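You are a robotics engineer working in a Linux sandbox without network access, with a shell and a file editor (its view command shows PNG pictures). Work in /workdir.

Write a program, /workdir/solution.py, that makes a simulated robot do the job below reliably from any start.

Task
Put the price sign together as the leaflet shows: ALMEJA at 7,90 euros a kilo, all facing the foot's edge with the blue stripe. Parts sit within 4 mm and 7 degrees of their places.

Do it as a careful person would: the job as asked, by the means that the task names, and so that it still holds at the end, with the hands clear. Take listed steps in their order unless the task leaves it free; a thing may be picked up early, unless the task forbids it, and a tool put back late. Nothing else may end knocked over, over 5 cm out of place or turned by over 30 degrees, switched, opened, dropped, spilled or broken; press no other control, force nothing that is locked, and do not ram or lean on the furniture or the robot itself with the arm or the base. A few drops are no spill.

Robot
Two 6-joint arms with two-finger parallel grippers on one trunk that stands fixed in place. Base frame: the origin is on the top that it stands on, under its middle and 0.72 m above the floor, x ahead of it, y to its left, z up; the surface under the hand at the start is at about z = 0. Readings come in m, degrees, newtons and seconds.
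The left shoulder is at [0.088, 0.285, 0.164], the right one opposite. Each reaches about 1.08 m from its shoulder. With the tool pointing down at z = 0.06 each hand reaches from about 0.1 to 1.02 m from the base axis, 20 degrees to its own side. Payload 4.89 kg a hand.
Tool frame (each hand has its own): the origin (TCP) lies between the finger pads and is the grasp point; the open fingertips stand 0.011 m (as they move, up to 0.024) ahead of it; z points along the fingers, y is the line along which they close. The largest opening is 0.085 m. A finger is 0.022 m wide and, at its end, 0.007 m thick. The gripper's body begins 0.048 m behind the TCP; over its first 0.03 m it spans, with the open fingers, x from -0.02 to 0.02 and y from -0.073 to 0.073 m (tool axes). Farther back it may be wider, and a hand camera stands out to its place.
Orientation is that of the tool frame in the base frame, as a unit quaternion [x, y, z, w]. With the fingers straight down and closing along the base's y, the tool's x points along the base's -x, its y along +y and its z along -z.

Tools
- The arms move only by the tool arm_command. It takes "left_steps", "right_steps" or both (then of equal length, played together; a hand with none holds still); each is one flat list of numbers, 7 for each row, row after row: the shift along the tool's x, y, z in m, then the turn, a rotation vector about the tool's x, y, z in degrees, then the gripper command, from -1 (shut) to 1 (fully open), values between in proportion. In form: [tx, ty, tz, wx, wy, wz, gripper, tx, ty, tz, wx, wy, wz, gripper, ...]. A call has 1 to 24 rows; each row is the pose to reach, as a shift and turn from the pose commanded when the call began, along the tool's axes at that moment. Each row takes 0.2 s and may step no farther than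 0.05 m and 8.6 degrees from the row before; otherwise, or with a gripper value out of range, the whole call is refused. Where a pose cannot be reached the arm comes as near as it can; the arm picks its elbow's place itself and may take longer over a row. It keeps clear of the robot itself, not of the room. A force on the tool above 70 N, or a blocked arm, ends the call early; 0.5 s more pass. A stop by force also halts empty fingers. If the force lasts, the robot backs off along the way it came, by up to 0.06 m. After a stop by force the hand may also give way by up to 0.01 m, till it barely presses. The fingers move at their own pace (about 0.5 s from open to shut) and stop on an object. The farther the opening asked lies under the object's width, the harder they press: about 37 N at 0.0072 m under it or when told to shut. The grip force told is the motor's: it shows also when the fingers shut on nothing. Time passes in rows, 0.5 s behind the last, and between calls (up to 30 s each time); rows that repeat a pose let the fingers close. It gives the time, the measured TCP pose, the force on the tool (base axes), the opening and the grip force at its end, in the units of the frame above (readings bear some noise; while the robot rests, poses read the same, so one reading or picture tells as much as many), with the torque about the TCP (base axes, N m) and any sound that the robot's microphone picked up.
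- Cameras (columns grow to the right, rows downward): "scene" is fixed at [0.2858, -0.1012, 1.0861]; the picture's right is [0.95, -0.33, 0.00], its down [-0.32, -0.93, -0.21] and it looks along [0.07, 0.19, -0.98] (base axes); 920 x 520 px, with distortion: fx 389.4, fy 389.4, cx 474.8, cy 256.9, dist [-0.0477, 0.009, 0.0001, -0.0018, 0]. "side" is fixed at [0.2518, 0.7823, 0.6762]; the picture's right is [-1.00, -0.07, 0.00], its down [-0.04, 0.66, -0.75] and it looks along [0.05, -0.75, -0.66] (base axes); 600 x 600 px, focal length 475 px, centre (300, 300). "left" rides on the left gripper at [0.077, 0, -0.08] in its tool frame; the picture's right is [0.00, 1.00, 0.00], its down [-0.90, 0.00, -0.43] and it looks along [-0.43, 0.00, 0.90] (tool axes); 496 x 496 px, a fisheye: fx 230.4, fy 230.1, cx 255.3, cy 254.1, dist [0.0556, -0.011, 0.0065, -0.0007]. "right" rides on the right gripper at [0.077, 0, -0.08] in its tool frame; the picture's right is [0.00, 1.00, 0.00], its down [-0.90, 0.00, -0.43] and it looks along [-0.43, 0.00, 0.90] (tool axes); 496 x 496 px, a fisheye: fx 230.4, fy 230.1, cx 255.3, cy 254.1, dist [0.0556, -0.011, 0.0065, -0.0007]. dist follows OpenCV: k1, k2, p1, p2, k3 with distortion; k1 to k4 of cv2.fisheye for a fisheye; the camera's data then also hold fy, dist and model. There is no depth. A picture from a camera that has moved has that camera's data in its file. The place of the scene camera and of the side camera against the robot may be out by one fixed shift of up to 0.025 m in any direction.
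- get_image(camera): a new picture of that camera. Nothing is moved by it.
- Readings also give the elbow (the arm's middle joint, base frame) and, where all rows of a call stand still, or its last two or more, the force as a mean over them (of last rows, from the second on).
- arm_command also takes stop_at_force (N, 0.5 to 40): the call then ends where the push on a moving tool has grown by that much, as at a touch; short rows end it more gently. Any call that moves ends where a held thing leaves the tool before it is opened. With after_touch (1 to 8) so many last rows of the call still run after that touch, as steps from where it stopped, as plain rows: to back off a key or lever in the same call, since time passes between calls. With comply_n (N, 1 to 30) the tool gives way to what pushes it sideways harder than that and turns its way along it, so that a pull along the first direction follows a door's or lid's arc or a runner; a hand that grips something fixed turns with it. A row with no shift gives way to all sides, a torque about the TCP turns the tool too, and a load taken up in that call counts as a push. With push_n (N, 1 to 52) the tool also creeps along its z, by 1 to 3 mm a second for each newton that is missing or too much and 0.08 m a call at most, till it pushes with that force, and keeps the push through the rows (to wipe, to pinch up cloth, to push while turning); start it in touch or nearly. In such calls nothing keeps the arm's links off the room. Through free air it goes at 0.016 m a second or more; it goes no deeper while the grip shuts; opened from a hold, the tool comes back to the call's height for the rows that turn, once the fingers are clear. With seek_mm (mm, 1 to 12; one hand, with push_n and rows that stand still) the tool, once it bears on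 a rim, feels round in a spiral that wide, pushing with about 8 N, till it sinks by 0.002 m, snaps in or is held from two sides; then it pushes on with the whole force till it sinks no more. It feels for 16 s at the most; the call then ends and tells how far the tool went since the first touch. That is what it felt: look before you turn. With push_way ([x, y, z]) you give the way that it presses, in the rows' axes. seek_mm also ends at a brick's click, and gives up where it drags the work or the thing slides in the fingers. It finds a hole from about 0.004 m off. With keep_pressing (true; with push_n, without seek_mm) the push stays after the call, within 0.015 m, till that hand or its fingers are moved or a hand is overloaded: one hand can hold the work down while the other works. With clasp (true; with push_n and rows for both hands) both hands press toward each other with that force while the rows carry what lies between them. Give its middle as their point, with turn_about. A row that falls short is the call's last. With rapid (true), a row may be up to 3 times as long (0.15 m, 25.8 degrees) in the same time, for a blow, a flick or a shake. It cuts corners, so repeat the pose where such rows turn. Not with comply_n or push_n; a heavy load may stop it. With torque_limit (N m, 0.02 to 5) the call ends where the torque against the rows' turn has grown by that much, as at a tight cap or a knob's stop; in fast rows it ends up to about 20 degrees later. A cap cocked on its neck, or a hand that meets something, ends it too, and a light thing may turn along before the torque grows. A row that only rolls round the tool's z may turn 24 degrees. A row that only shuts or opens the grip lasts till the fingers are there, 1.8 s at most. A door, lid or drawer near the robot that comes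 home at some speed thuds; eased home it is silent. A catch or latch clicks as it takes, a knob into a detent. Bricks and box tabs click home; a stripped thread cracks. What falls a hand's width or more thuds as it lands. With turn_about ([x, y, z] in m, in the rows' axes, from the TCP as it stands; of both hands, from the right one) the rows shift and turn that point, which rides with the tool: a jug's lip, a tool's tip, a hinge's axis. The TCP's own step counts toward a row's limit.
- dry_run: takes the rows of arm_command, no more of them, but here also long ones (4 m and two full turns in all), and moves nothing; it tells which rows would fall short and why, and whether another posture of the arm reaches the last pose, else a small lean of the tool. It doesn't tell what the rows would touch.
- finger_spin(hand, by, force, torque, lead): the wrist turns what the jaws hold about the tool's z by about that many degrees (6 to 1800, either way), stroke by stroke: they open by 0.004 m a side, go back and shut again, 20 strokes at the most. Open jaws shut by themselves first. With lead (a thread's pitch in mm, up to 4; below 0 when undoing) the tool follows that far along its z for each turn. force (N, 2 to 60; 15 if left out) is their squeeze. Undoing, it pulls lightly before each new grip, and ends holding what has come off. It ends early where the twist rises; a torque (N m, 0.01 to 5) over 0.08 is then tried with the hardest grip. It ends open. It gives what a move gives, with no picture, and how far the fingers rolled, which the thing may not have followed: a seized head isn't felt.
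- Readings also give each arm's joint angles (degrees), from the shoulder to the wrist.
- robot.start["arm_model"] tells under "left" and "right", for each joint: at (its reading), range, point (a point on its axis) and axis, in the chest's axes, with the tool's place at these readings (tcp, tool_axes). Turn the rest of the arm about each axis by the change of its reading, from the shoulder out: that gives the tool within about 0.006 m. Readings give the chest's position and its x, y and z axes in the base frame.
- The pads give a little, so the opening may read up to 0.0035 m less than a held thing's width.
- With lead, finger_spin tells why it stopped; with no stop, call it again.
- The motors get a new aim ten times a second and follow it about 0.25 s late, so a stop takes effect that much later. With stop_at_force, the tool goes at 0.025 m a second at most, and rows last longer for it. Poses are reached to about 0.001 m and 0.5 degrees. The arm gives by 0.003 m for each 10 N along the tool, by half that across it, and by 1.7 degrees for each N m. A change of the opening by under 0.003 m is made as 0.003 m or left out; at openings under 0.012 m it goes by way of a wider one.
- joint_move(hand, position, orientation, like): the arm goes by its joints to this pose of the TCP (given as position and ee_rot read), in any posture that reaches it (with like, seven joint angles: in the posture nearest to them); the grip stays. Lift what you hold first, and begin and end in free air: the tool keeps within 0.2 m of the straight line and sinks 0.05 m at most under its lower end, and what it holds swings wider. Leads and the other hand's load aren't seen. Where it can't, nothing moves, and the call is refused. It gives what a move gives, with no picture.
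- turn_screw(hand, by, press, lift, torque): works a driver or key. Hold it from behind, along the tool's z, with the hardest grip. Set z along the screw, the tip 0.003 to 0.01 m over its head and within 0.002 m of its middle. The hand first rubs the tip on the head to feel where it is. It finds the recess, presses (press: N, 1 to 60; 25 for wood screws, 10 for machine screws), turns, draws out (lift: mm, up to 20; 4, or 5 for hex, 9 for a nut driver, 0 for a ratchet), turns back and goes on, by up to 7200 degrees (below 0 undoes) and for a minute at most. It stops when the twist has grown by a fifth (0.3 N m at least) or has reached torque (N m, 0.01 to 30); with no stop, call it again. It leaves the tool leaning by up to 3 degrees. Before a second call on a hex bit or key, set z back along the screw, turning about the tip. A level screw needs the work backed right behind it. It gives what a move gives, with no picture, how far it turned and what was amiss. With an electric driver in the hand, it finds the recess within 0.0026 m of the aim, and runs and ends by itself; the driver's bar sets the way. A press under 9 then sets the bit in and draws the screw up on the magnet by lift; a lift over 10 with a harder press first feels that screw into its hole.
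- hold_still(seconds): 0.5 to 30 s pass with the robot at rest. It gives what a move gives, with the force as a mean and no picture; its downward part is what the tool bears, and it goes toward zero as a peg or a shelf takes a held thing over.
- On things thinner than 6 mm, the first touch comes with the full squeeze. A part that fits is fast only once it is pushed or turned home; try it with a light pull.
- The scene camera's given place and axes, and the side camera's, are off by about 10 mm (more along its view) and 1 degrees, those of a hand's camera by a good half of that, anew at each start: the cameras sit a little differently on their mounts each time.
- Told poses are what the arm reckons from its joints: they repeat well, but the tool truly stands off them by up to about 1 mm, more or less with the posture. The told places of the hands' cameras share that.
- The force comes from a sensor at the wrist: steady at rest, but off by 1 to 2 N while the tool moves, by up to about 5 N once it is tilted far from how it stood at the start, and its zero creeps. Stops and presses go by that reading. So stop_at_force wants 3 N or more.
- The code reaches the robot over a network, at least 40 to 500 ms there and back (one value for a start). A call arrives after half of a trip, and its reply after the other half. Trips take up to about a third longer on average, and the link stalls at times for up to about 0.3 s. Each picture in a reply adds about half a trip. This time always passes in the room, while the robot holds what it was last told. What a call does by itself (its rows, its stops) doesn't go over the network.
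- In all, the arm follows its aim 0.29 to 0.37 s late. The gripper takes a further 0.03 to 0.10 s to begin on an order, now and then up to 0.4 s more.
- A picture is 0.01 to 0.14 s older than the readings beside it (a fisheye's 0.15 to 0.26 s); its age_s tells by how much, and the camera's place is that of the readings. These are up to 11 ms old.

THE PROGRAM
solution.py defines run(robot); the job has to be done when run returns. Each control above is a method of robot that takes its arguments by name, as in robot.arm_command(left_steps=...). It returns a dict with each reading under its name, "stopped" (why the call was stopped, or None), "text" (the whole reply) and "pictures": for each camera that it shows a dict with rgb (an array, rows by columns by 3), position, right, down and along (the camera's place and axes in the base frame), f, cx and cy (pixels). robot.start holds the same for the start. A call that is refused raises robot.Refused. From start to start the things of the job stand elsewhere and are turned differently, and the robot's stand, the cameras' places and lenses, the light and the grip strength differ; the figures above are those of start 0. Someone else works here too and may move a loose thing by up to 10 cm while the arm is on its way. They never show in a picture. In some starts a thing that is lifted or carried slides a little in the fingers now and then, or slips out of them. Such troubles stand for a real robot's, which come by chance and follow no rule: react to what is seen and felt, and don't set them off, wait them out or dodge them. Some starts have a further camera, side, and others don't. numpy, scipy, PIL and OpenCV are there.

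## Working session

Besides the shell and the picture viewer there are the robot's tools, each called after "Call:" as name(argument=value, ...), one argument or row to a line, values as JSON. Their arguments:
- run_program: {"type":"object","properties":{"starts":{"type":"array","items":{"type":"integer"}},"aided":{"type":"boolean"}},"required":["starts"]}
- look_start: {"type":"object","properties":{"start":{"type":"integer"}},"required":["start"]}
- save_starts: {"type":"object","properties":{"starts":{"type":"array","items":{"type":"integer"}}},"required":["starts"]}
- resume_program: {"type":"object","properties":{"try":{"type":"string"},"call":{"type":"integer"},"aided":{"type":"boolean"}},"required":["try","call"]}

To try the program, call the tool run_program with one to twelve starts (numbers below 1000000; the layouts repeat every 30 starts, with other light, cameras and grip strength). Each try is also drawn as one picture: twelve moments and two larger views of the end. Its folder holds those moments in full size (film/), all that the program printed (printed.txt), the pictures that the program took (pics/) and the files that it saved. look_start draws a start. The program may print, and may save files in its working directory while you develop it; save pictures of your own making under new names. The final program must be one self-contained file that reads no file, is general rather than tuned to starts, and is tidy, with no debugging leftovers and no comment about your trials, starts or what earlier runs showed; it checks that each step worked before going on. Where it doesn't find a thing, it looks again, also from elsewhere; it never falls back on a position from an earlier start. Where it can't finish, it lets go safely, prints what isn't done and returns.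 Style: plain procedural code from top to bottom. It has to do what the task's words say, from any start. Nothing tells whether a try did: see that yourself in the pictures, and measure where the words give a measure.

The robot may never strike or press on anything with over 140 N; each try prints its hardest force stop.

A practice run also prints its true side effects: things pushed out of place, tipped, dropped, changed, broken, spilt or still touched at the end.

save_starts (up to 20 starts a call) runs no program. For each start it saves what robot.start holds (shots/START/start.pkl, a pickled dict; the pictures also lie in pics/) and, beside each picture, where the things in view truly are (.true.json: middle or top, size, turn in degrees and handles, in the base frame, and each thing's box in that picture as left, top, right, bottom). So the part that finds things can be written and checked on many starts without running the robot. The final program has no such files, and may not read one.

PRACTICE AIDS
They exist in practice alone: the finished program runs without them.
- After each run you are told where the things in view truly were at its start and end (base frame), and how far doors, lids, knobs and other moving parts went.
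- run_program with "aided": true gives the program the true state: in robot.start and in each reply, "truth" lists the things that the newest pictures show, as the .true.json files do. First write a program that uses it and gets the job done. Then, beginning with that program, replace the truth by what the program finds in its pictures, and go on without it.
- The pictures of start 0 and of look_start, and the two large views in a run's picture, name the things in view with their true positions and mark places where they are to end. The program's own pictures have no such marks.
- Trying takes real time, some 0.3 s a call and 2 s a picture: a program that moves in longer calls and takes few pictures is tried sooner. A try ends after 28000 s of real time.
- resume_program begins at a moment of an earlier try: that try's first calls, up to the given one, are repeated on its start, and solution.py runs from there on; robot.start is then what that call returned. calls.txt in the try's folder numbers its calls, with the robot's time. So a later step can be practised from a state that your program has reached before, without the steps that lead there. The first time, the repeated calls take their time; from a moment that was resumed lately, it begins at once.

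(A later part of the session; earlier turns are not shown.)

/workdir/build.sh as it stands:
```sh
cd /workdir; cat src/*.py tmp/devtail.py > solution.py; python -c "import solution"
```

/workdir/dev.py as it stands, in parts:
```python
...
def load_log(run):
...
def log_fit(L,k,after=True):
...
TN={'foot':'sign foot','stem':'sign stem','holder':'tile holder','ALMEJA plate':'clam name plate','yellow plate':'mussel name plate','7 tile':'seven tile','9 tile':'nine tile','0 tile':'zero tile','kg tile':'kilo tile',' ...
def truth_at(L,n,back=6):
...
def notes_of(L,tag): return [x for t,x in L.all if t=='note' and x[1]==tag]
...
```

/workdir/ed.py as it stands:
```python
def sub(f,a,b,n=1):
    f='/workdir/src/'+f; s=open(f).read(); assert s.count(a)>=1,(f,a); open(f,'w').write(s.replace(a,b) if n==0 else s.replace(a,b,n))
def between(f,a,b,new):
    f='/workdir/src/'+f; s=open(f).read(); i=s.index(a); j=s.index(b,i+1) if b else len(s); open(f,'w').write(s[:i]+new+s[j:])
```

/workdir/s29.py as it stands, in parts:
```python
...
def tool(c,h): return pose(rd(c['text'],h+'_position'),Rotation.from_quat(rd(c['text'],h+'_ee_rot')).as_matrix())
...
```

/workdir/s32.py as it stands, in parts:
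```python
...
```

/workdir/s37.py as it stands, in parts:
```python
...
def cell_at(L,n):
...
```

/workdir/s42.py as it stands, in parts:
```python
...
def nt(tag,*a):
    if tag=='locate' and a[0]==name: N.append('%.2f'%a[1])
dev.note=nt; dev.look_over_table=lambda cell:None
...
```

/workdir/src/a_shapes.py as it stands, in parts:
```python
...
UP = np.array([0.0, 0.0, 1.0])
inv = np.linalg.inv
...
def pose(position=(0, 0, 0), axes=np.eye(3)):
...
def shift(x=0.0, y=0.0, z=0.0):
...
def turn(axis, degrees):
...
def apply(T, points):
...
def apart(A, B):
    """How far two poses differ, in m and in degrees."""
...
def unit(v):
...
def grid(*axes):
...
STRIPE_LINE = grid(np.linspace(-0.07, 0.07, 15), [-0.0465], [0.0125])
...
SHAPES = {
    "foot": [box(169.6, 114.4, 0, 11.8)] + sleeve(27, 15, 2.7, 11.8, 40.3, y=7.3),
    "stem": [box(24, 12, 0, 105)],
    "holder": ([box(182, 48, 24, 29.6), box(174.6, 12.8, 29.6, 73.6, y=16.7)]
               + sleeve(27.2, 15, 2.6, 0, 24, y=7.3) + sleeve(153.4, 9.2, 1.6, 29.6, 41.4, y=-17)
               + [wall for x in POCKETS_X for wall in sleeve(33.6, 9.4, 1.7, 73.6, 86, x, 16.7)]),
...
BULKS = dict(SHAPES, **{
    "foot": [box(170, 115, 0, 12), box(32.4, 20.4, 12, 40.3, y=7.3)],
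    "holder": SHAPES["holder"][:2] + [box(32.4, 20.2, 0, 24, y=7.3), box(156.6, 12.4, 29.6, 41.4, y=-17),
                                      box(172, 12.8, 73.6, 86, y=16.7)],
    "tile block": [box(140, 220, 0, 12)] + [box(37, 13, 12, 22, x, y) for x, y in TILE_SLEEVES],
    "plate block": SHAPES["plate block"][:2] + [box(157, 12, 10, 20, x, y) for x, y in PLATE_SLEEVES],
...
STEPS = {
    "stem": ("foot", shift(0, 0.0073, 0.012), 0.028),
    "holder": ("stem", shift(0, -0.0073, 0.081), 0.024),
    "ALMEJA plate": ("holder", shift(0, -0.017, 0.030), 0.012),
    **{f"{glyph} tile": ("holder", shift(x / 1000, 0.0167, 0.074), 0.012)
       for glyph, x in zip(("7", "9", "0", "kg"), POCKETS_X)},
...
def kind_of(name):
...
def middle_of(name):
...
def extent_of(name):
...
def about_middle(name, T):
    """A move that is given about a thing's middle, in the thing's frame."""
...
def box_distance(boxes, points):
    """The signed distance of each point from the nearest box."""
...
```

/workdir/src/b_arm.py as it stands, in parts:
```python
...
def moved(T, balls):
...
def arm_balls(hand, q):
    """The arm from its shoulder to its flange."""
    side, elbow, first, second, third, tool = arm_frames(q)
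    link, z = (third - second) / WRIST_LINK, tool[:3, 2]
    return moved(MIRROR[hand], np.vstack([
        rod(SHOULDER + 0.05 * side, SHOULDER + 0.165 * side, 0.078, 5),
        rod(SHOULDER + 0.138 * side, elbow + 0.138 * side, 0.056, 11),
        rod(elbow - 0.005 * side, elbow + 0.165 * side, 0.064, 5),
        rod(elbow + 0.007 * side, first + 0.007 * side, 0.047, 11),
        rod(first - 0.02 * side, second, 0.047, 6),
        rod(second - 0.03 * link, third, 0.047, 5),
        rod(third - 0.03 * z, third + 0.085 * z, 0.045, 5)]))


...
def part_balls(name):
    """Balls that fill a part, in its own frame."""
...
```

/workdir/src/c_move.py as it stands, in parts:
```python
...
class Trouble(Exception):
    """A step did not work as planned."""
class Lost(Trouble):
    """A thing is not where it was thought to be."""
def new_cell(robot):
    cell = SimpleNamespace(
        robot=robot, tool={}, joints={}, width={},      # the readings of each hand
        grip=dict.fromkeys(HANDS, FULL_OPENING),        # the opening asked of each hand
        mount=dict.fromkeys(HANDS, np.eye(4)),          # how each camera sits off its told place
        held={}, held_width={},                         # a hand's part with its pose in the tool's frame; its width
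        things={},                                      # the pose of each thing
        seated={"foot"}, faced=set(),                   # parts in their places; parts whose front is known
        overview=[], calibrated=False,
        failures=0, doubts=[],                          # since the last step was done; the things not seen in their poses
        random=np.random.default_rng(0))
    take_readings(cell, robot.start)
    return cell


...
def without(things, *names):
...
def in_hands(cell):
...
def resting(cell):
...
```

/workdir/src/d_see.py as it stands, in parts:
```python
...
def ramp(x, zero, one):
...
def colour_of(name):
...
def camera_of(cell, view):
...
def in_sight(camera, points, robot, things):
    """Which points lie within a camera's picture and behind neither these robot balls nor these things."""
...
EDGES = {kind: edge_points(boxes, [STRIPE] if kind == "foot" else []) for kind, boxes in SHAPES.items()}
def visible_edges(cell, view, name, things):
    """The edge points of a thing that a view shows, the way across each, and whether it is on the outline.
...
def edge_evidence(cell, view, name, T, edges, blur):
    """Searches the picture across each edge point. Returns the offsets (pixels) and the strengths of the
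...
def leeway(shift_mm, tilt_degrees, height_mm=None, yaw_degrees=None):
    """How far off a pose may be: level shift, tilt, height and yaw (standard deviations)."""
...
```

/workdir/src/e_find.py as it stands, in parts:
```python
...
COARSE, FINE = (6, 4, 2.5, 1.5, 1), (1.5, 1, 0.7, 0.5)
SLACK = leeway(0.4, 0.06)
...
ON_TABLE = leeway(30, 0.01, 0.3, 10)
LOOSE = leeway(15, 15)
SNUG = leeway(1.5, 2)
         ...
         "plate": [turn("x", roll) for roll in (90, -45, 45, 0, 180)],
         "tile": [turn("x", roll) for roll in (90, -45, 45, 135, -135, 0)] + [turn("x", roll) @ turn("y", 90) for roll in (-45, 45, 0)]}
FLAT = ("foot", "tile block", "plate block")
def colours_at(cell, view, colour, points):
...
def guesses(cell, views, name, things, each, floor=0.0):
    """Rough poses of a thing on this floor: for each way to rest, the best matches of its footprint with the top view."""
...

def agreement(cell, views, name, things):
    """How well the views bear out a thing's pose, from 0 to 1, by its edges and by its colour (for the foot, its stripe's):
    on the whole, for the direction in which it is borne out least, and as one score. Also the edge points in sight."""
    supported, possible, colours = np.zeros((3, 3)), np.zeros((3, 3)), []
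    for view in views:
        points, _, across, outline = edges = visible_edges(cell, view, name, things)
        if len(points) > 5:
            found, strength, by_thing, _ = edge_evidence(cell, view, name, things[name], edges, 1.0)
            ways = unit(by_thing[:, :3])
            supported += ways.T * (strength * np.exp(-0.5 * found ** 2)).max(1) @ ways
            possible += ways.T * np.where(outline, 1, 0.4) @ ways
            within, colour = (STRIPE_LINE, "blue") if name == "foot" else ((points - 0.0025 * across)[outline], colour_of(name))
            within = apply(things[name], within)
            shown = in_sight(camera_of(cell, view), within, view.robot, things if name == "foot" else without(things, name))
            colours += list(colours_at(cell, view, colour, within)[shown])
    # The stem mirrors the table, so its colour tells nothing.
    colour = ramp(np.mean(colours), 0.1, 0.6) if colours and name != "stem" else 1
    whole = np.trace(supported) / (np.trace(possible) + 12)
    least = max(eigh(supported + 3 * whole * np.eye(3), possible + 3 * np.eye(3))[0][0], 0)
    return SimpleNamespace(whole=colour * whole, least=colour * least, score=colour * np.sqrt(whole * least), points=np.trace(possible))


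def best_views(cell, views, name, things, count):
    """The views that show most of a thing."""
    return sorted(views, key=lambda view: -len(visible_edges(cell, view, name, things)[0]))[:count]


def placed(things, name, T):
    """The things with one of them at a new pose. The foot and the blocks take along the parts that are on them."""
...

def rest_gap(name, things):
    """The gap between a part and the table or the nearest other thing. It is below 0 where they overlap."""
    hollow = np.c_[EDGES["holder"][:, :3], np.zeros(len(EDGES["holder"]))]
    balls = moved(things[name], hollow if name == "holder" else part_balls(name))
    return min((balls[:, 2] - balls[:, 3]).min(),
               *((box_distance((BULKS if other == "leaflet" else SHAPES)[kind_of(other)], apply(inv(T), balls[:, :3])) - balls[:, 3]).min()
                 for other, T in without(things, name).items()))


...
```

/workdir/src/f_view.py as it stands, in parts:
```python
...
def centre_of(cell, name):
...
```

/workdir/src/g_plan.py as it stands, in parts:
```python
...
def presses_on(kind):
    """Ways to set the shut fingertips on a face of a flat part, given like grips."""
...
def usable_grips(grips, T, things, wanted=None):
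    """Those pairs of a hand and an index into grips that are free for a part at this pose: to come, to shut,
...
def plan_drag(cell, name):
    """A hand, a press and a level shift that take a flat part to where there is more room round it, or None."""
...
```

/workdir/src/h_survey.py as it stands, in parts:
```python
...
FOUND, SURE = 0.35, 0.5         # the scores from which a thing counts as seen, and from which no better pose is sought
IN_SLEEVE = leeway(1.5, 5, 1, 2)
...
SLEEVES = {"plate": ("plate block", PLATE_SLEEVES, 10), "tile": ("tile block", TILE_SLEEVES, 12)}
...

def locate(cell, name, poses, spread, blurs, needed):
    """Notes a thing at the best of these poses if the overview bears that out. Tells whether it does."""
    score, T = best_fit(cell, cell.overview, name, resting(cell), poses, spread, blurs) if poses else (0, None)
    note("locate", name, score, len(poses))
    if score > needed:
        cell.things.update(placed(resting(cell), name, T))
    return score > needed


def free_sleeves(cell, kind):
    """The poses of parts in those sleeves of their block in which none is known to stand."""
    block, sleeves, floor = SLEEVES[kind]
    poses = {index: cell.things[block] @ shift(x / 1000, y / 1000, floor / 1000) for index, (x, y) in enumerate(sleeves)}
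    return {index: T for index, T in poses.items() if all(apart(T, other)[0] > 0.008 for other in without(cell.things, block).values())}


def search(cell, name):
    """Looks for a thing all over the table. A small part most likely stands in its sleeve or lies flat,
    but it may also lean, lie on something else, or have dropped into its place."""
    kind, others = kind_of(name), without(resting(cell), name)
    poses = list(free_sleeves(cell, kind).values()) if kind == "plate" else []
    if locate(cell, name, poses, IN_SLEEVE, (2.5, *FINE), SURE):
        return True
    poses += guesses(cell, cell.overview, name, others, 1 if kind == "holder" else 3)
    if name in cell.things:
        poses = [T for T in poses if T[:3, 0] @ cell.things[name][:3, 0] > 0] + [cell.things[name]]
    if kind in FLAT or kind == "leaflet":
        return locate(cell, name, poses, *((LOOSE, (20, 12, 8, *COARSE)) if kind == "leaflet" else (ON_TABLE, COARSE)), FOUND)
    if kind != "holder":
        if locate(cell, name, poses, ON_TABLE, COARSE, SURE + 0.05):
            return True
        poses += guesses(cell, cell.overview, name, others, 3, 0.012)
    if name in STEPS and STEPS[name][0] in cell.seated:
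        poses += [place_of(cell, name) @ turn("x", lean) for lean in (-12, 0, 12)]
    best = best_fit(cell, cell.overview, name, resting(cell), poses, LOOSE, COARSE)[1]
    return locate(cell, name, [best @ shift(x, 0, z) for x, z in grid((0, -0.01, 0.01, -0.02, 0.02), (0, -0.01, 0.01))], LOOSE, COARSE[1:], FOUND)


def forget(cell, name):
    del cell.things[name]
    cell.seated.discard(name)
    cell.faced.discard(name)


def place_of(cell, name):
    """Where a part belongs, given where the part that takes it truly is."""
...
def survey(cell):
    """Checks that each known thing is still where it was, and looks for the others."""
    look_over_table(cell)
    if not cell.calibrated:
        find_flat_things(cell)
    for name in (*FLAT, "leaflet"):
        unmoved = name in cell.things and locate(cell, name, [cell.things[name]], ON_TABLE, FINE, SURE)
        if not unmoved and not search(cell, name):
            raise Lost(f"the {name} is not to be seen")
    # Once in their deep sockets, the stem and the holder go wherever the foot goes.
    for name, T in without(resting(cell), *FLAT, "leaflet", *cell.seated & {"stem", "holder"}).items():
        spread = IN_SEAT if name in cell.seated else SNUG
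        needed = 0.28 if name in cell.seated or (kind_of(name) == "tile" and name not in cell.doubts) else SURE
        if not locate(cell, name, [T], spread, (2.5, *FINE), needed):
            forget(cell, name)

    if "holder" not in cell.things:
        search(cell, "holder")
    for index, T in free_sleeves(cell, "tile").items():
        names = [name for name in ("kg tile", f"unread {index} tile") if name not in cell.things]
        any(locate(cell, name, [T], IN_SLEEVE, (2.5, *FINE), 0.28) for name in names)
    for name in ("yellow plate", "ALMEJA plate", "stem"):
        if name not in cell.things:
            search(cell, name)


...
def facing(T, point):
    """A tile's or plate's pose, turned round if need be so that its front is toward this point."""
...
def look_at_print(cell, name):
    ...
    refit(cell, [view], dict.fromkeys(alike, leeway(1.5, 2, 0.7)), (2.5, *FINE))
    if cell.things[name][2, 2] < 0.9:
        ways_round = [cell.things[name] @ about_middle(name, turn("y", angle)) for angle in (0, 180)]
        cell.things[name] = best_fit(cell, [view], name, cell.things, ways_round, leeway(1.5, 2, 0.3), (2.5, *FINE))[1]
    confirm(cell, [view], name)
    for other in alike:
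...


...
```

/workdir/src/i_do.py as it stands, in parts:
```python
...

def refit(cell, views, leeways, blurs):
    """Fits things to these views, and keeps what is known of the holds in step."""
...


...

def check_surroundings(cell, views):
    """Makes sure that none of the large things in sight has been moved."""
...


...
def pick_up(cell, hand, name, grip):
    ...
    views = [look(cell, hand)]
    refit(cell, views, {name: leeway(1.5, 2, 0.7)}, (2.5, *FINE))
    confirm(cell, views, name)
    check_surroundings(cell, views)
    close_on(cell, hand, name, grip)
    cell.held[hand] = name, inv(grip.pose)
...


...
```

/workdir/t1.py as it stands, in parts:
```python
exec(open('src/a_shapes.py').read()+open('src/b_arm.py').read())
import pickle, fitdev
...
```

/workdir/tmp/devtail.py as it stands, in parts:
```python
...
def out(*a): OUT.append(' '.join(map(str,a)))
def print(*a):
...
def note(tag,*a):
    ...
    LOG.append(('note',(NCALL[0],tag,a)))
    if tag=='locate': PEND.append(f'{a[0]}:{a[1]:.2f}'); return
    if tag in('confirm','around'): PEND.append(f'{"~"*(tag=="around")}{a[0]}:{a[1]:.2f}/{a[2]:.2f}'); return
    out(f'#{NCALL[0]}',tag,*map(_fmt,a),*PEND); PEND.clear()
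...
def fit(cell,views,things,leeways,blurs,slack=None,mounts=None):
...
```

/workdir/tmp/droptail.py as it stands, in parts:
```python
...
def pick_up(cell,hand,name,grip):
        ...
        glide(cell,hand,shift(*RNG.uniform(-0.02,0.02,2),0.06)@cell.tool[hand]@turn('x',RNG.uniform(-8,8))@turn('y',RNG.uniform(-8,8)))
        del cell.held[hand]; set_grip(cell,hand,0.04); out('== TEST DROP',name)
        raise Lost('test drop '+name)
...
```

```bash
cd /workdir && export OMP_NUM_THREADS=1 && cat > t3.py <<'E'
from ed import *
sub('b_arm.py','elbow + 0.138 * side, 0.056, 11)','elbow + 0.138 * side, 0.068, 11)')
sub('b_arm.py','elbow + 0.165 * side, 0.064, 5)','elbow + 0.165 * side, 0.072, 5)')
between('e_find.py','def agreement(','def best_views(','''def colour_share(cell, views, colour, points, things):
    """How fully these points, each view's own, have this colour, from 0 to 1. It is 1 if none is in sight."""
    matches = [match for view, own in zip(views, points)
               for match in colours_at(cell, view, colour, own)[in_sight(camera_of(cell, view), own, view.robot, things)]]
    return ramp(np.mean(matches), 0.1, 0.6) if matches else 1


def agreement(cell, views, name, things):
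    """How well the views bear out a thing's pose, from 0 to 1, by its edges and by its colour: on the whole,
    for the direction in which it is borne out least, and as one score. Also the count of edge points in sight."""
    supported, possible, showing, within = np.zeros((3, 3)), np.zeros((3, 3)), [], []
    for view in views:
        points, _, across, outline = edges = visible_edges(cell, view, name, things)
        if len(points) > 5:
            found, strength, by_thing, _ = edge_evidence(cell, view, name, things[name], edges, 1.0)
            ways = unit(by_thing[:, :3])
            supported += ways.T * (strength * np.exp(-0.5 * found ** 2)).max(1) @ ways
            possible += ways.T * np.where(outline, 1, 0.4) @ ways
            showing.append(view)
            within.append(apply(things[name], (points - 0.0025 * across)[outline]))
    # The stem mirrors the table, so its colour tells nothing.
    colour = 1 if name == "stem" else colour_share(cell, showing, colour_of(name), within, without(things, name))
    whole = np.trace(supported) / (np.trace(possible) + 12)
    least = max(eigh(supported + 3 * whole * np.eye(3), possible + 3 * np.eye(3))[0][0], 0)
    return SimpleNamespace(whole=colour * whole, least=colour * least, score=colour * np.sqrt(whole * least), points=np.trace(possible))


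''')
between('e_find.py','def rest_gap(','XXXX' and None,'''def gaps_round(name, things):
    """The gaps between a part and the table, and the nearest other thing. They are below 0 where they overlap."""
    hollow = np.c_[EDGES["holder"][:, :3], np.zeros(len(EDGES["holder"]))]
    balls = moved(things[name], hollow if name == "holder" else part_balls(name))
    return ((balls[:, 2] - balls[:, 3]).min(),
            min((box_distance((BULKS if other == "leaflet" else SHAPES)[kind_of(other)], apply(inv(T), balls[:, :3])) - balls[:, 3]).min()
                for other, T in without(things, name).items()))


def best_fit(cell, views, name, things, poses, spread, blurs):
    """Fits a thing from each of these poses. Returns the best score and its pose. A part that is not held must neither
    float nor reach into something else. The foot must show its stripe, and have the holder above it once that is on."""
    results = [(0, None)]
    for T in poses:
        trial = placed(things, name, T)
        near = best_views(cell, views, name, trial, 4)
        fit(cell, near, trial, {name: spread}, blurs)
        score = agreement(cell, near, name, trial).score
        if name == "foot" and "holder" in cell.seated:
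            on_top = placed(things, name, trial[name])
            score = (score + best_fit(cell, views, "holder", on_top, [on_top["holder"]], SNUG, COARSE[1:])[0]) / 2
        elif name == "foot":
            score *= colour_share(cell, near, "blue", [apply(trial[name], STRIPE_LINE)] * len(near), trial)
        elif name not in (*FLAT, "leaflet", *in_hands(cell)):
            gap = min(gaps_round(name, trial))
            score *= ramp(gap, -0.008, -0.004) * ramp(gap, 0.012, 0.005)
        results.insert(-1, (score, trial[name]))
    return max(results, key=lambda result: result[0])


def settle(cell, views, name):
    """A small part that leans on nothing lies flat on the table, unless the views speak clearly against that."""
    T = cell.things[name]
    if name != "holder" and gaps_round(name, resting(cell))[1] > 0.004:
        up = np.abs(T[2, :3]).argmax()
        level = Rotation.align_vectors([UP], [np.sign(T[2, up]) * T[:3, up]])[0].as_matrix() @ T[:3, :3]
        flat = pose((*apply(T, middle_of(name))[:2], extent_of(name)[up] / 2), level) @ pose(-middle_of(name))
        score, flat = best_fit(cell, views, name, cell.things, [flat], leeway(3, 0.01, 0.1, 3), (2.5, *FINE))
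        free = agreement(cell, best_views(cell, views, name, cell.things, 4), name, cell.things).score
        note("settle", name, score, free, apart(T, flat)[1])
        if score > 0.7 * free:
            cell.things[name] = flat


def check_way_up(cell, views, name, margin):
    """A plate or tile looks much the same with its tab at the other end. It is noted so if that fits better by this margin."""
    T, spread = cell.things[name], leeway(1.5, 2, 1)
    heights = middle_of(name)[2], SHAPES[kind_of(name)][0][:, 2].mean()
    as_it_is = best_fit(cell, views, name, cell.things, [T], spread, (2.5, *FINE))[0]
    score, over = best_fit(cell, views, name, cell.things, [T @ shift(z=2 * z) @ turn("y", 180) for z in heights], spread, (2.5, *FINE))
    note("wayup", name, as_it_is, score)
    if score > as_it_is + margin:
        cell.things[name] = over
''')
E
python t3.py && sh build.sh && cat > s44.py <<'E'
# flip test on all logged held / final / print fits
from s37 import *
import dev
R=[]
dev.note=lambda tag,*a: R.append(a) if tag=='wayup' else None
def up_truth(L,n,name):
    t=truth_at(L,n,4).get(TN.get(name,'')); return t and t['tilt']
for run in sys.argv[1:]:
    L=load_log(run); out=[]
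    for tag in ('held','final','done'):
        for n,_,a in notes_of(L,tag):
            name=a[0]
            if kind_of(name) not in('tile','plate'): continue
            k=max(k for k,f in enumerate(L.fits) if f['call']<=n and name in f['leeways'])
            cell,views,f=log_fit(L,k); R.clear(); tilt=np.degrees(np.arccos(cell.things[name][2,2]))
            check_way_up(cell,views,name,0.05); _,a,b=R[0]; tt=up_truth(L,n,name)
            out.append(f'{tag[0]}{n} {name[:2]} {a:.2f}/{b:.2f}'+('' if tt is not None and abs(tt-tilt)<30 else f' WRONG({tilt:.0f},{tt})')+(' FLIP' if b>a else ''))
    print(run,' | '.join(out),flush=True)
E
python s44.py 016_start16 016_start15 & python s44.py 014_start9 014_start12 013_start3; wait
```

```text
014_start9 h178 AL 0.34/0.33 | h184 AL 0.25/0.23 | h219 AL 0.41/0.38 | h225 AL 0.26/0.25 | h434 7  0.47/0.29 | h445 7  0.47/0.27 | h452 7  0.48/0.30 | h649 0  0.38/0.24 | h661 0  0.51/0.28 | h667 0  0.47/0.23 | h726 kg 0.67/0.36 | h737 kg 0.72/0.49 | h743 kg 0.66/0.45 | f755 7  0.52/0.37 | f755 0  0.48/0.34 | f755 kg 0.81/0.58 | d458 7  0.52/0.39 | d673 0  0.54/0.39 | d749 kg 0.66/0.48
016_start16 h180 AL 0.75/0.58 | h192 AL 0.77/0.53 | h199 AL 0.79/0.45 | h279 7  0.40/0.51 WRONG(2,178) FLIP | h286 7  0.54/0.57 WRONG(0,180) FLIP | h403 9  0.60/0.39 | h413 9  0.52/0.43 | h420 9  0.47/0.36 | h498 0  0.60/0.32 | h509 0  0.58/0.42 | h516 0  0.51/0.38 | h594 kg 0.70/0.50 | h605 kg 0.76/0.52 | h612 kg 0.72/0.51 | h653 7  0.38/0.45 WRONG(1,180) FLIP | h676 7  0.36/0.40 WRONG(0,180) FLIP | h700 7  0.37/0.49 WRONG(1,179) FLIP | h706 7  0.42/0.48 WRONG(1,180) FLIP | h738 7  0.33/0.31 WRONG(1,179) | h744 7  0.41/0.38 WRONG(1,179) | f623 AL 0.64/0.49 | f623 7  0.37/0.44 WRONG(0,180) FLIP | f758 AL 0.39/0.32 | f787 AL 0.62/0.48 | f787 7  0.38/0.44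 WRONG(0,180) FLIP | f787 9  0.39/0.35 | f787 0  0.43/0.36 | f787 kg 0.78/0.57 | d205 AL 0.86/0.43 | d292 7  0.41/0.62 WRONG(1,180) FLIP | d426 9  0.45/0.41 | d522 0  0.50/0.46 | d618 kg 0.67/0.54 | d750 7  0.42/0.55 WRONG(0,180) FLIP
014_start12 h152 AL 0.71/0.53 | h163 AL 0.64/0.57 | h168 AL 0.73/0.64 | h174 AL 0.79/0.64 | h334 9  0.51/0.32 | h348 9  0.60/0.39 | h356 9  0.56/0.43 | h515 kg 0.58/0.36 | h527 kg 0.72/0.48 | h534 kg 0.72/0.52 | f545 AL 0.86/0.62 | f545 9  0.61/0.44 | f545 kg 0.76/0.50 | d180 AL 0.79/0.64 | d362 9  0.55/0.40 | d540 kg 0.70/0.49
013_start3 h164 AL 0.54/0.43 | h167 AL 0.74/0.49 | h170 AL 0.83/0.52 | h176 AL 0.67/0.45 | h199 7  0.39/0.31 | h203 7  0.48/0.36 | h210 7  0.50/0.40 | d182 AL 0.64/0.53 | d216 7  0.56/0.42
016_start15 h192 AL 0.88/0.66 | h204 AL 0.62/0.44 | h211 AL 0.73/0.53 | h271 7  0.45/0.30 | h282 7  0.51/0.25 | h288 7  0.54/0.26 | h463 9  0.63/0.38 | h474 9  0.43/0.36 | h480 9  0.54/0.40 | h537 0  0.58/0.34 | h548 0  0.64/0.41 | h554 0  0.48/0.37 | h636 kg 0.76/0.39 | h646 kg 0.84/0.53 | h652 kg 0.82/0.54 | f663 AL 0.72/0.52 | f663 7  0.49/0.38 | f663 9  0.48/0.38 | f663 0  0.40/0.36 | f663 kg 0.71/0.51 | d217 AL 0.84/0.60 | d294 7  0.61/0.40 | d486 9  0.58/0.43 | d560 0  0.61/0.45 | d658 kg 0.78/0.58
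```

```bash
cd /workdir && export OMP_NUM_THREADS=1 && cat > t3.py <<'E'
from ed import *
between('e_find.py','def check_way_up(',None,'''def upside_down(cell, views, name):
    """A plate or tile looks much the same with its tab at the other end. Returns that pose if it fits better, else None."""
    T, spread = cell.things[name], leeway(1.5, 2, 1)
    heights = middle_of(name)[2], SHAPES[kind_of(name)][0][:, 2].mean()
    as_it_is = best_fit(cell, views, name, cell.things, [T], spread, (2.5, *FINE))[0]
    score, over = best_fit(cell, views, name, cell.things, [T @ shift(z=2 * z) @ turn("y", 180) for z in heights], spread, (2.5, *FINE))
    note("wayup", name, as_it_is, score)
    return over if score > as_it_is + 0.025 else None
''')
sub('c_move.py','''        seated={"foot"}, faced=set(),                   # parts in their places; parts whose front is known
''','''        seated={"foot"}, faced=set(),                   # parts in their places; parts whose front is known
        strays=set(),                                   # plates and tiles that were found outside their sleeves
''')
between('h_survey.py','def locate(','def free_sleeves(','''def locate(cell, name, poses, spread, blurs, needed):
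    """Notes a thing at the best of these poses if its score in the overview is above what is needed. Returns that score, else 0."""
    score, T = best_fit(cell, cell.overview, name, resting(cell), poses, spread, blurs)
    note("locate", name, score, len(poses))
    if score <= needed:
        return 0
    cell.things.update(placed(resting(cell), name, T))
    return score


''')
between('h_survey.py','def search(','def forget(','''def search_large(cell, name):
    """Makes sure of the foot, a block or the leaflet: where it was, or else anywhere on the table."""
    known = [cell.things[name]] if name in cell.things else []
    score = locate(cell, name, known, ON_TABLE, FINE, FOUND)
    if score < SURE:
        poses = guesses(cell, cell.overview, name, without(resting(cell), name), 3)
        if name == "leaflet":
            spread, blurs = LOOSE, (20, 12, 8, *COARSE)
        else:
            spread, blurs, poses = ON_TABLE, COARSE, [T for T in poses if all(T[:3, 0] @ old[:3, 0] > 0 for old in known)]
        if not locate(cell, name, poses + known, spread, blurs, max(score, FOUND)) and not score:
            raise Lost(f"the {name} is not to be seen")
    if name == "leaflet":
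        cell.things[name] = facing(cell.things[name], centre_of(cell, name) + UP)


def search(cell, name):
    """Looks for a part all over the table, and tells whether it is found. A small part most likely stands in its
    sleeve or lies flat, but it may also lean, lie on something else, or have dropped into its place."""
    kind, others = kind_of(name), resting(cell)
    poses = list(free_sleeves(cell, kind).values()) if kind == "plate" else []
    if locate(cell, name, poses, IN_SLEEVE, (2.5, *FINE), SURE):
        return True
    if kind in SLEEVES:
        cell.strays.add(name)
    poses += guesses(cell, cell.overview, name, others, 1 if kind == "holder" else 3)
    if kind != "holder":
        if locate(cell, name, poses, ON_TABLE, COARSE, SURE + 0.05):
            return True
        poses += guesses(cell, cell.overview, name, others, 3, 0.012)
    if name in STEPS and STEPS[name][0] in cell.seated:
        poses += [place_of(cell, name) @ turn("x", lean) for lean in (-12, 0, 12)]
    best = best_fit(cell, cell.overview, name, others, poses, LOOSE, COARSE)[1]
    nearby = [best @ shift(x, 0, z) for x, z in grid((0, -0.01, 0.01, -0.02, 0.02), (0, -0.01, 0.01))]
    return locate(cell, name, nearby, LOOSE, COARSE[1:], FOUND) > 0


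''')
sub('h_survey.py','''        unmoved = name in cell.things and locate(cell, name, [cell.things[name]], ON_TABLE, FINE, SURE)
        if not unmoved and not search(cell, name):
            raise Lost(f"the {name} is not to be seen")
''','''        search_large(cell, name)
''')
sub('h_survey.py','''    if cell.things[name][2, 2] < 0.9:
        ways_round = [cell.things[name] @ about_middle(name, turn("y", angle)) for angle in (0, 180)]
        cell.things[name] = best_fit(cell, [view], name, cell.things, ways_round, leeway(1.5, 2, 0.3), (2.5, *FINE))[1]
''','')
sub('h_survey.py','''            raise Lost(f"the {name} is not to be seen")
    if kind_of(name) in ("tile", "plate") and name not in cell.faced:''','''            raise Lost(f"the {name} is not to be seen")
    if not cell.held:
        settle(cell, cell.overview, name)
    if kind_of(name) in SLEEVES and name not in cell.faced:''')
between('i_do.py','def refit(','def check_surroundings(','''def update_holds(cell):
    for hand, (name, _) in cell.held.items():
        cell.held[hand] = name, inv(cell.tool[hand]) @ cell.things[name]


def refit(cell, views, leeways, blurs):
    """Fits things to these views, and keeps what is known of the holds in step."""
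    fit(cell, views, cell.things, leeways, blurs, SLACK)
    update_holds(cell)


def confirm(cell, views, name):
    """Makes sure that the views show a thing at its pose. A pose that outlasts new surveys needs less proof."""
    if name in cell.strays and (over := upside_down(cell, views, name)) is not None:
        cell.things[name] = over
        cell.seated.discard(name)
        update_holds(cell)
        raise Trouble(f"the {name} is the other way up")
    seen = agreement(cell, views, name, cell.things)
    note("confirm", name, seen.whole, seen.least)
    if min(seen.whole / 0.25, seen.least / 0.2) < 0.75 ** cell.doubts.count(name):
        cell.doubts.append(name)
        raise Lost(f"the {name} is not where it should be")


''')
sub('i_do.py','''    refit(cell, views, {name: leeway(1.5, 2, 0.7)}, (2.5, *FINE))
    confirm(cell, views, name)
    check_surroundings''','''    refit(cell, views, {name: leeway(1.5, 2, 0.7)}, (2.5, *FINE))
    settle(cell, views, name)
    confirm(cell, views, name)
    check_surroundings''')
sub('e_find.py','''         "tile": [turn("x", roll) for roll in (90, -45, 45, 135, -135, 0)]''','''         "tile": [turn("x", roll) for roll in (90, -45, 45, 135, -135, 0, 180)]''')
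E
python t3.py && sed -i "s/    if tag in('confirm','around'):/    if tag in('settle','wayup'): PEND.append(f'{tag}:{a[1]:.2f}\/{a[2]:.2f}'+(f'\/{a[3]:.0f}' if tag=='settle' else '')); return\n    if tag=='locate' and 0: pass\n&/; s/    if tag=='locate': PEND.append(f'{a\[0\]}:{a\[1\]:.2f}'); return/    if tag=='locate':\n        if a[2]: PEND.append(f'{a[0]}:{a[1]:.2f}')\n        return/" tmp/devtail.py && sh build.sh && cat s38.py | head -30; cat s30.py
```

```text
from s37 import *
CASES=[('014_start9',470,'9 tile'),('014_start12',199,'7 tile'),('014_start12',373,'0 tile'),('014_start14',128,'ALMEJA plate'),('014_start14',435,'9 tile'),('014_start9',138,'ALMEJA plate'),('014_start14',395,'foot'),('014_start9',561,'0 tile')]
if __name__=='__main__':
  ims=[];lab=[]
  for run,n,name in CASES:
    L=load_log(run); cell=state_at(L,n); tr={}
    for c in L.calls:
        if c['truth'] and n<c['n']<n+25: tr.update({t['name']:t for t in c['truth']})
    t=tr[TN[name]]; p=np.array(t['centre']); print(run,n,name,t['centre'],t['yaw'],t['tilt'],cell.things.get('foot')[:2,3].round(3))
    def q(v):
        l=apply(inv(camera_of(cell,v)),p); return norm(l)+(0 if in_sight(camera_of(cell,v),p[None]+[0,0,0.01],v.robot,{k:T for k,T in cell.things.items() if k in('holder','leaflet')})[0] else 9)
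    v=min(cell.overview,key=q); l=apply(inv(camera_of(cell,v)),p); c=project(v.lens,l); r=0.13/norm(l)*230; sc=300/(2*r)
    im=overlay(cell,v,{},scale=sc); ims.append(cv2.getRectSubPix(im,(300,300),tuple(float(x) for x in c*sc))); lab.append(f'{run[9:]} #{n} {name[:6]}')
  sheet(ims,4,'tmp/s.png',1,lab)
import dev
from dev import *
SC={}
def nt(tag,*a):
    if tag=='locate': SC[a[0]]=a[1]; SC[a[0]+'_']=SC.get(a[0]+'_','')+' %.2f'%a[1]
dev.note=nt; dev.look_over_table=lambda cell:None
def rep(cell,tr,names):
    o=[]
    for n in names:
        if n in cell.things and TN.get(n) in tr:
            T=cell.things[n]; t=tr[TN[n]]; e=norm(centre_of(cell,n)-t['centre'])*1000; dy=(np.degrees(np.arctan2(T[1,0],T[0,0]))-t['yaw']+180)%360-180
            if n not in('foot','holder'): dy=(dy+90)%180-90
            o.append(f"{n[:6]}:{SC[n]:.2f}"+(f"(ERR {e:.0f}mm {dy:.0f}d)" if e>3 or abs(dy)>5 else ''))
        else: o.append(f"{n[:6]}:{'?' if n in cell.things else 'NONE'}{SC.get(n,0):.2f}")
    return ' '.join(o)
if __name__=='__main__':
  for s in map(int,sys.argv[1:]):
    SC.clear(); cell,views,tr=load_survey(s); cell.overview=views; t=time.time(); survey(cell)
    print(s,rep(cell,tr,['foot','tile block','plate block','holder','stem','yellow plate','ALMEJA plate']),'stem tries',SC['stem_'],'%.0fs'%(time.time()-t),flush=True)
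```

```bash
cd /workdir && export OMP_NUM_THREADS=1 && ls runs | grep 007 | tr '\n' ' '; sed -i "s/    if tag=='locate': SC\[a\[0\]\]=a\[1\];/    if tag=='locate' and a[2]: SC[a[0]]=a[1];/" s30.py; sed -i "s/^ALL=CASES+\[\(.*\)\]/ALL=CASES+[\1,('016_start17',438,'ALMEJA plate'),('016_start16',220,'7 tile'),('016_start17',122,'stem')]/; s/if tag=='locate' and a\[0\]==name:/if tag=='locate' and a[0]==name and a[2]:/" s42.py; (python s30.py 0 1 2 3 4 5 6 7 8 9 10 11 > tmp/o1.txt 2>&1 &) ; timeout 560 python s42.py 10 11 12 0 1 2 3; cat tmp/o1.txt
```

```text
007_start0 007_start1 007_start10 007_start11 007_start13 007_start19 007_start2 007_start20 007_start25 007_start3 007_start4 007_start8 10 016_start17 ALMEJA plate ['0.19', '0.16', '0.91'] err [-2. -0.  2.] 15s drag ('right', 'w0/0 at[-0.  -7.2 31.5] dir[0.   0.91 0.42] c0.0', array([ 0.01 , -0.059,  0.   ])) then ('right', 'w46/58 at[-40.    1.2  23. ] dir[0.87 0.5  0.  ] c1.3') 13s
11 016_start16 7 tile ['0.38', '0.43'] err [-1. -4. -6.] 27s plan left w6/18 at[ 0.  0. 44.] dir[ 0.  0. -1.] c0.2 => None 3s
12 016_start17 stem ['0.55', '0.66'] err [-3. -1.  0.] 10s plan right w24/36 at[ 0.   1.5 52.5] dir[ 0. -1.  0.] c1.4 => w12/24 at[ 0.  0. 85.] dir[ 0.  0. -1.] c0.4 8s
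0 014_start9 9 tile ['0.19', '0.49'] err [-1.  1.  0.] 35s drag ('right', 'w0/0 at[ 3.3  6.9 29.2] dir[ 0.5  -0.71 -0.5 ] c0.0', array([ 0.085, -0.031,  0.   ])) then ('right', 'w41/53 at[ 0.  -1.2 22. ] dir[ 0.   -0.87 -0.5 ] c0.9') 15s
1 014_start12 7 tile ['0.23', '0.55'] err [ 0. -0. -1.] 24s drag ('left', 'w0/0 at[ 0.   3.5 32.5] dir[ 0. -1.  0.] c0.0', array([0.001, 0.12 , 0.   ])) then ('left', 'w41/53 at[ 0.   1.2 22. ] dir[ 0.   -0.5  -0.87] c0.5') 8s
2 014_start12 0 tile ['0.50', '0.55'] err [-0. -0.  0.] 22s drag ('left', 'w0/0 at[ 0.  10.  40.3] dir[ 0.   -0.71  0.71] c0.0', array([-0.052, -0.108, -0.   ])) then ('right', 'w41/53 at[ 0.  -1.2 38. ] dir[ 0. -1.  0.] c1.5') 11s
3 014_start14 ALMEJA plate ['0.18', '0.25', '0.73'] err [ 1. -1.  2.] 14s drag ('right', 'w0/0 at[ 0.   7.2 31.5] dir[ 0.   -0.91  0.42] c0.0', array([ 0.007, -0.12 , -0.   ])) then ('right', 'w46/58 at[ 0.  -1.2 23. ] dir[-0.71 -0.71  0.  ] c0.8') 13s
0 foot:0.56 tile b:0.59 plate :0.57 holder:0.68 stem:0.77 yellow:0.67 ALMEJA:0.65 stem tries  0.77 25s
1 foot:0.73 tile b:0.60 plate :0.54 holder:0.65 stem:0.65(ERR 5mm -1d) yellow:0.57 ALMEJA:0.55 stem tries  0.53 0.65 38s
2 foot:0.74 tile b:0.63 plate :0.63 holder:0.68 stem:0.78 yellow:0.79 ALMEJA:0.81 stem tries  0.78 25s
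3 foot:0.71 tile b:0.56 plate :0.64 holder:0.68 stem:0.66 yellow:0.54(ERR 4mm 0d) ALMEJA:0.55 stem tries  0.66 31s
4 foot:0.74 tile b:0.58 plate :0.70 holder:0.74 stem:0.59 yellow:0.77 ALMEJA:0.79 stem tries  0.59 27s
Traceback (most recent call last):
  File "/workdir/s30.py", line 18, in <module>
    SC.clear(); cell,views,tr=load_survey(s); cell.overview=views; t=time.time(); survey(cell)
                              ~~~~~~~~~~~^^^
  File "/workdir/dev.py", line 17, in load_survey
    V=pickle.load(open(f'/workdir/runs/007_start{s}/survey.pkl','rb')); cell,views=load_views(V)
                  ~~~~^^^^^^^^^^^^^^^^^^^^^^^^^^^^^^^^^^^^^^^^^^^^^^^
FileNotFoundError: [Errno 2] No such file or directory: '/workdir/runs/007_start5/survey.pkl'
```

```bash
cd /workdir && export OMP_NUM_THREADS=1 && cat > t2.py <<'E'
from s42 import *
from s37 import cell_at
L=load_log('016_start17'); name='ALMEJA plate'
for n in (455,460,479,483,506):
    cell=cell_at(L,n); T=cell.things.get(name)
    if T is None: continue
    t=time.time(); p=plan_drag(cell,name)
    print(n,centre_of(cell,name).round(4),T[2,:3].round(3),np.round(gaps_round(name,cell.things),4),p and (p[0],p[2].round(3)),round(time.time()-t))
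    th=without(cell.things,name); print('   starts',len(usable_grips(list(presses_on('plate')),T,th)), cell.things['yellow plate'][:3,3].round(4), cell.things['plate block'][:3,3].round(4))
E
python t2.py;  python s30.py 8 10 11 13 19 20 25
```

```text
455 [ 0.345  -0.2871  0.0359] [ 0.018 -0.038  0.999] [0.0117 0.0005] ('right', array([ 0.06 , -0.006, -0.   ])) 3
   starts 31 [ 0.2581 -0.2762  0.0104] [ 0.2502 -0.277  -0.    ]
460 [0.6192 0.2441 0.0031] [ 0.01  -0.979 -0.205] [-0.0048  0.016 ] None 1
   starts 12 [ 0.2562 -0.2762  0.0096] [ 0.2465 -0.2766 -0.0005]
479 [0.6192 0.2441 0.0031] [ 0.01  -0.979 -0.205] [-0.0048  0.016 ] None 1
   starts 12 [ 0.2562 -0.2762  0.0096] [ 0.2465 -0.2766 -0.0005]
483 [0.6207 0.2439 0.0027] [-0.016 -1.    -0.021] [-0.002   0.0168] None 1
   starts 10 [ 0.2594 -0.2768  0.01  ] [ 0.2462 -0.2766 -0.0003]
506 [0.6207 0.2439 0.0027] [-0.016 -1.    -0.021] [-0.002   0.0168] None 1
   starts 10 [ 0.2594 -0.2768  0.01  ] [ 0.2462 -0.2766 -0.0003]
8 foot:0.73 tile b:0.60 plate :0.72 holder:0.71 stem:0.58 yellow:0.78 ALMEJA:0.64 stem tries  0.53 0.58 35s
10 foot:0.67 tile b:0.57 plate :0.68 holder:0.75 stem:0.59 yellow:0.74 ALMEJA:0.67 stem tries  0.55 0.59 29s
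11 foot:0.62 tile b:0.58 plate :0.48 holder:0.70 stem:0.58 yellow:0.73 ALMEJA:0.85 stem tries  0.58 54s
13 foot:0.72 tile b:0.58 plate :0.56 holder:0.70 stem:0.64 yellow:0.71 ALMEJA:0.64 stem tries  0.64 26s
19 foot:0.78 tile b:0.63 plate :0.65 holder:0.72 stem:0.66 yellow:0.79 ALMEJA:0.69 stem tries  0.66 25s
20 foot:0.61 tile b:0.58 plate :0.67 holder:0.71 stem:0.65 yellow:0.78 ALMEJA:0.71 stem tries  0.65 23s
25 foot:0.57 tile b:0.58 plate :0.60 holder:0.69(ERR 4mm -0d) stem:0.53 yellow:0.71 ALMEJA:0.70 stem tries  0.53 0.53 26s
```

```bash
cd /workdir && sed -i 's/set_grip(cell,hand,0.04)/set_grip(cell,hand,cell.width[hand]+0.03)/' tmp/droptail.py && sh build.sh
grep -c "TEST DROP" solution.py
```

```text
0
```

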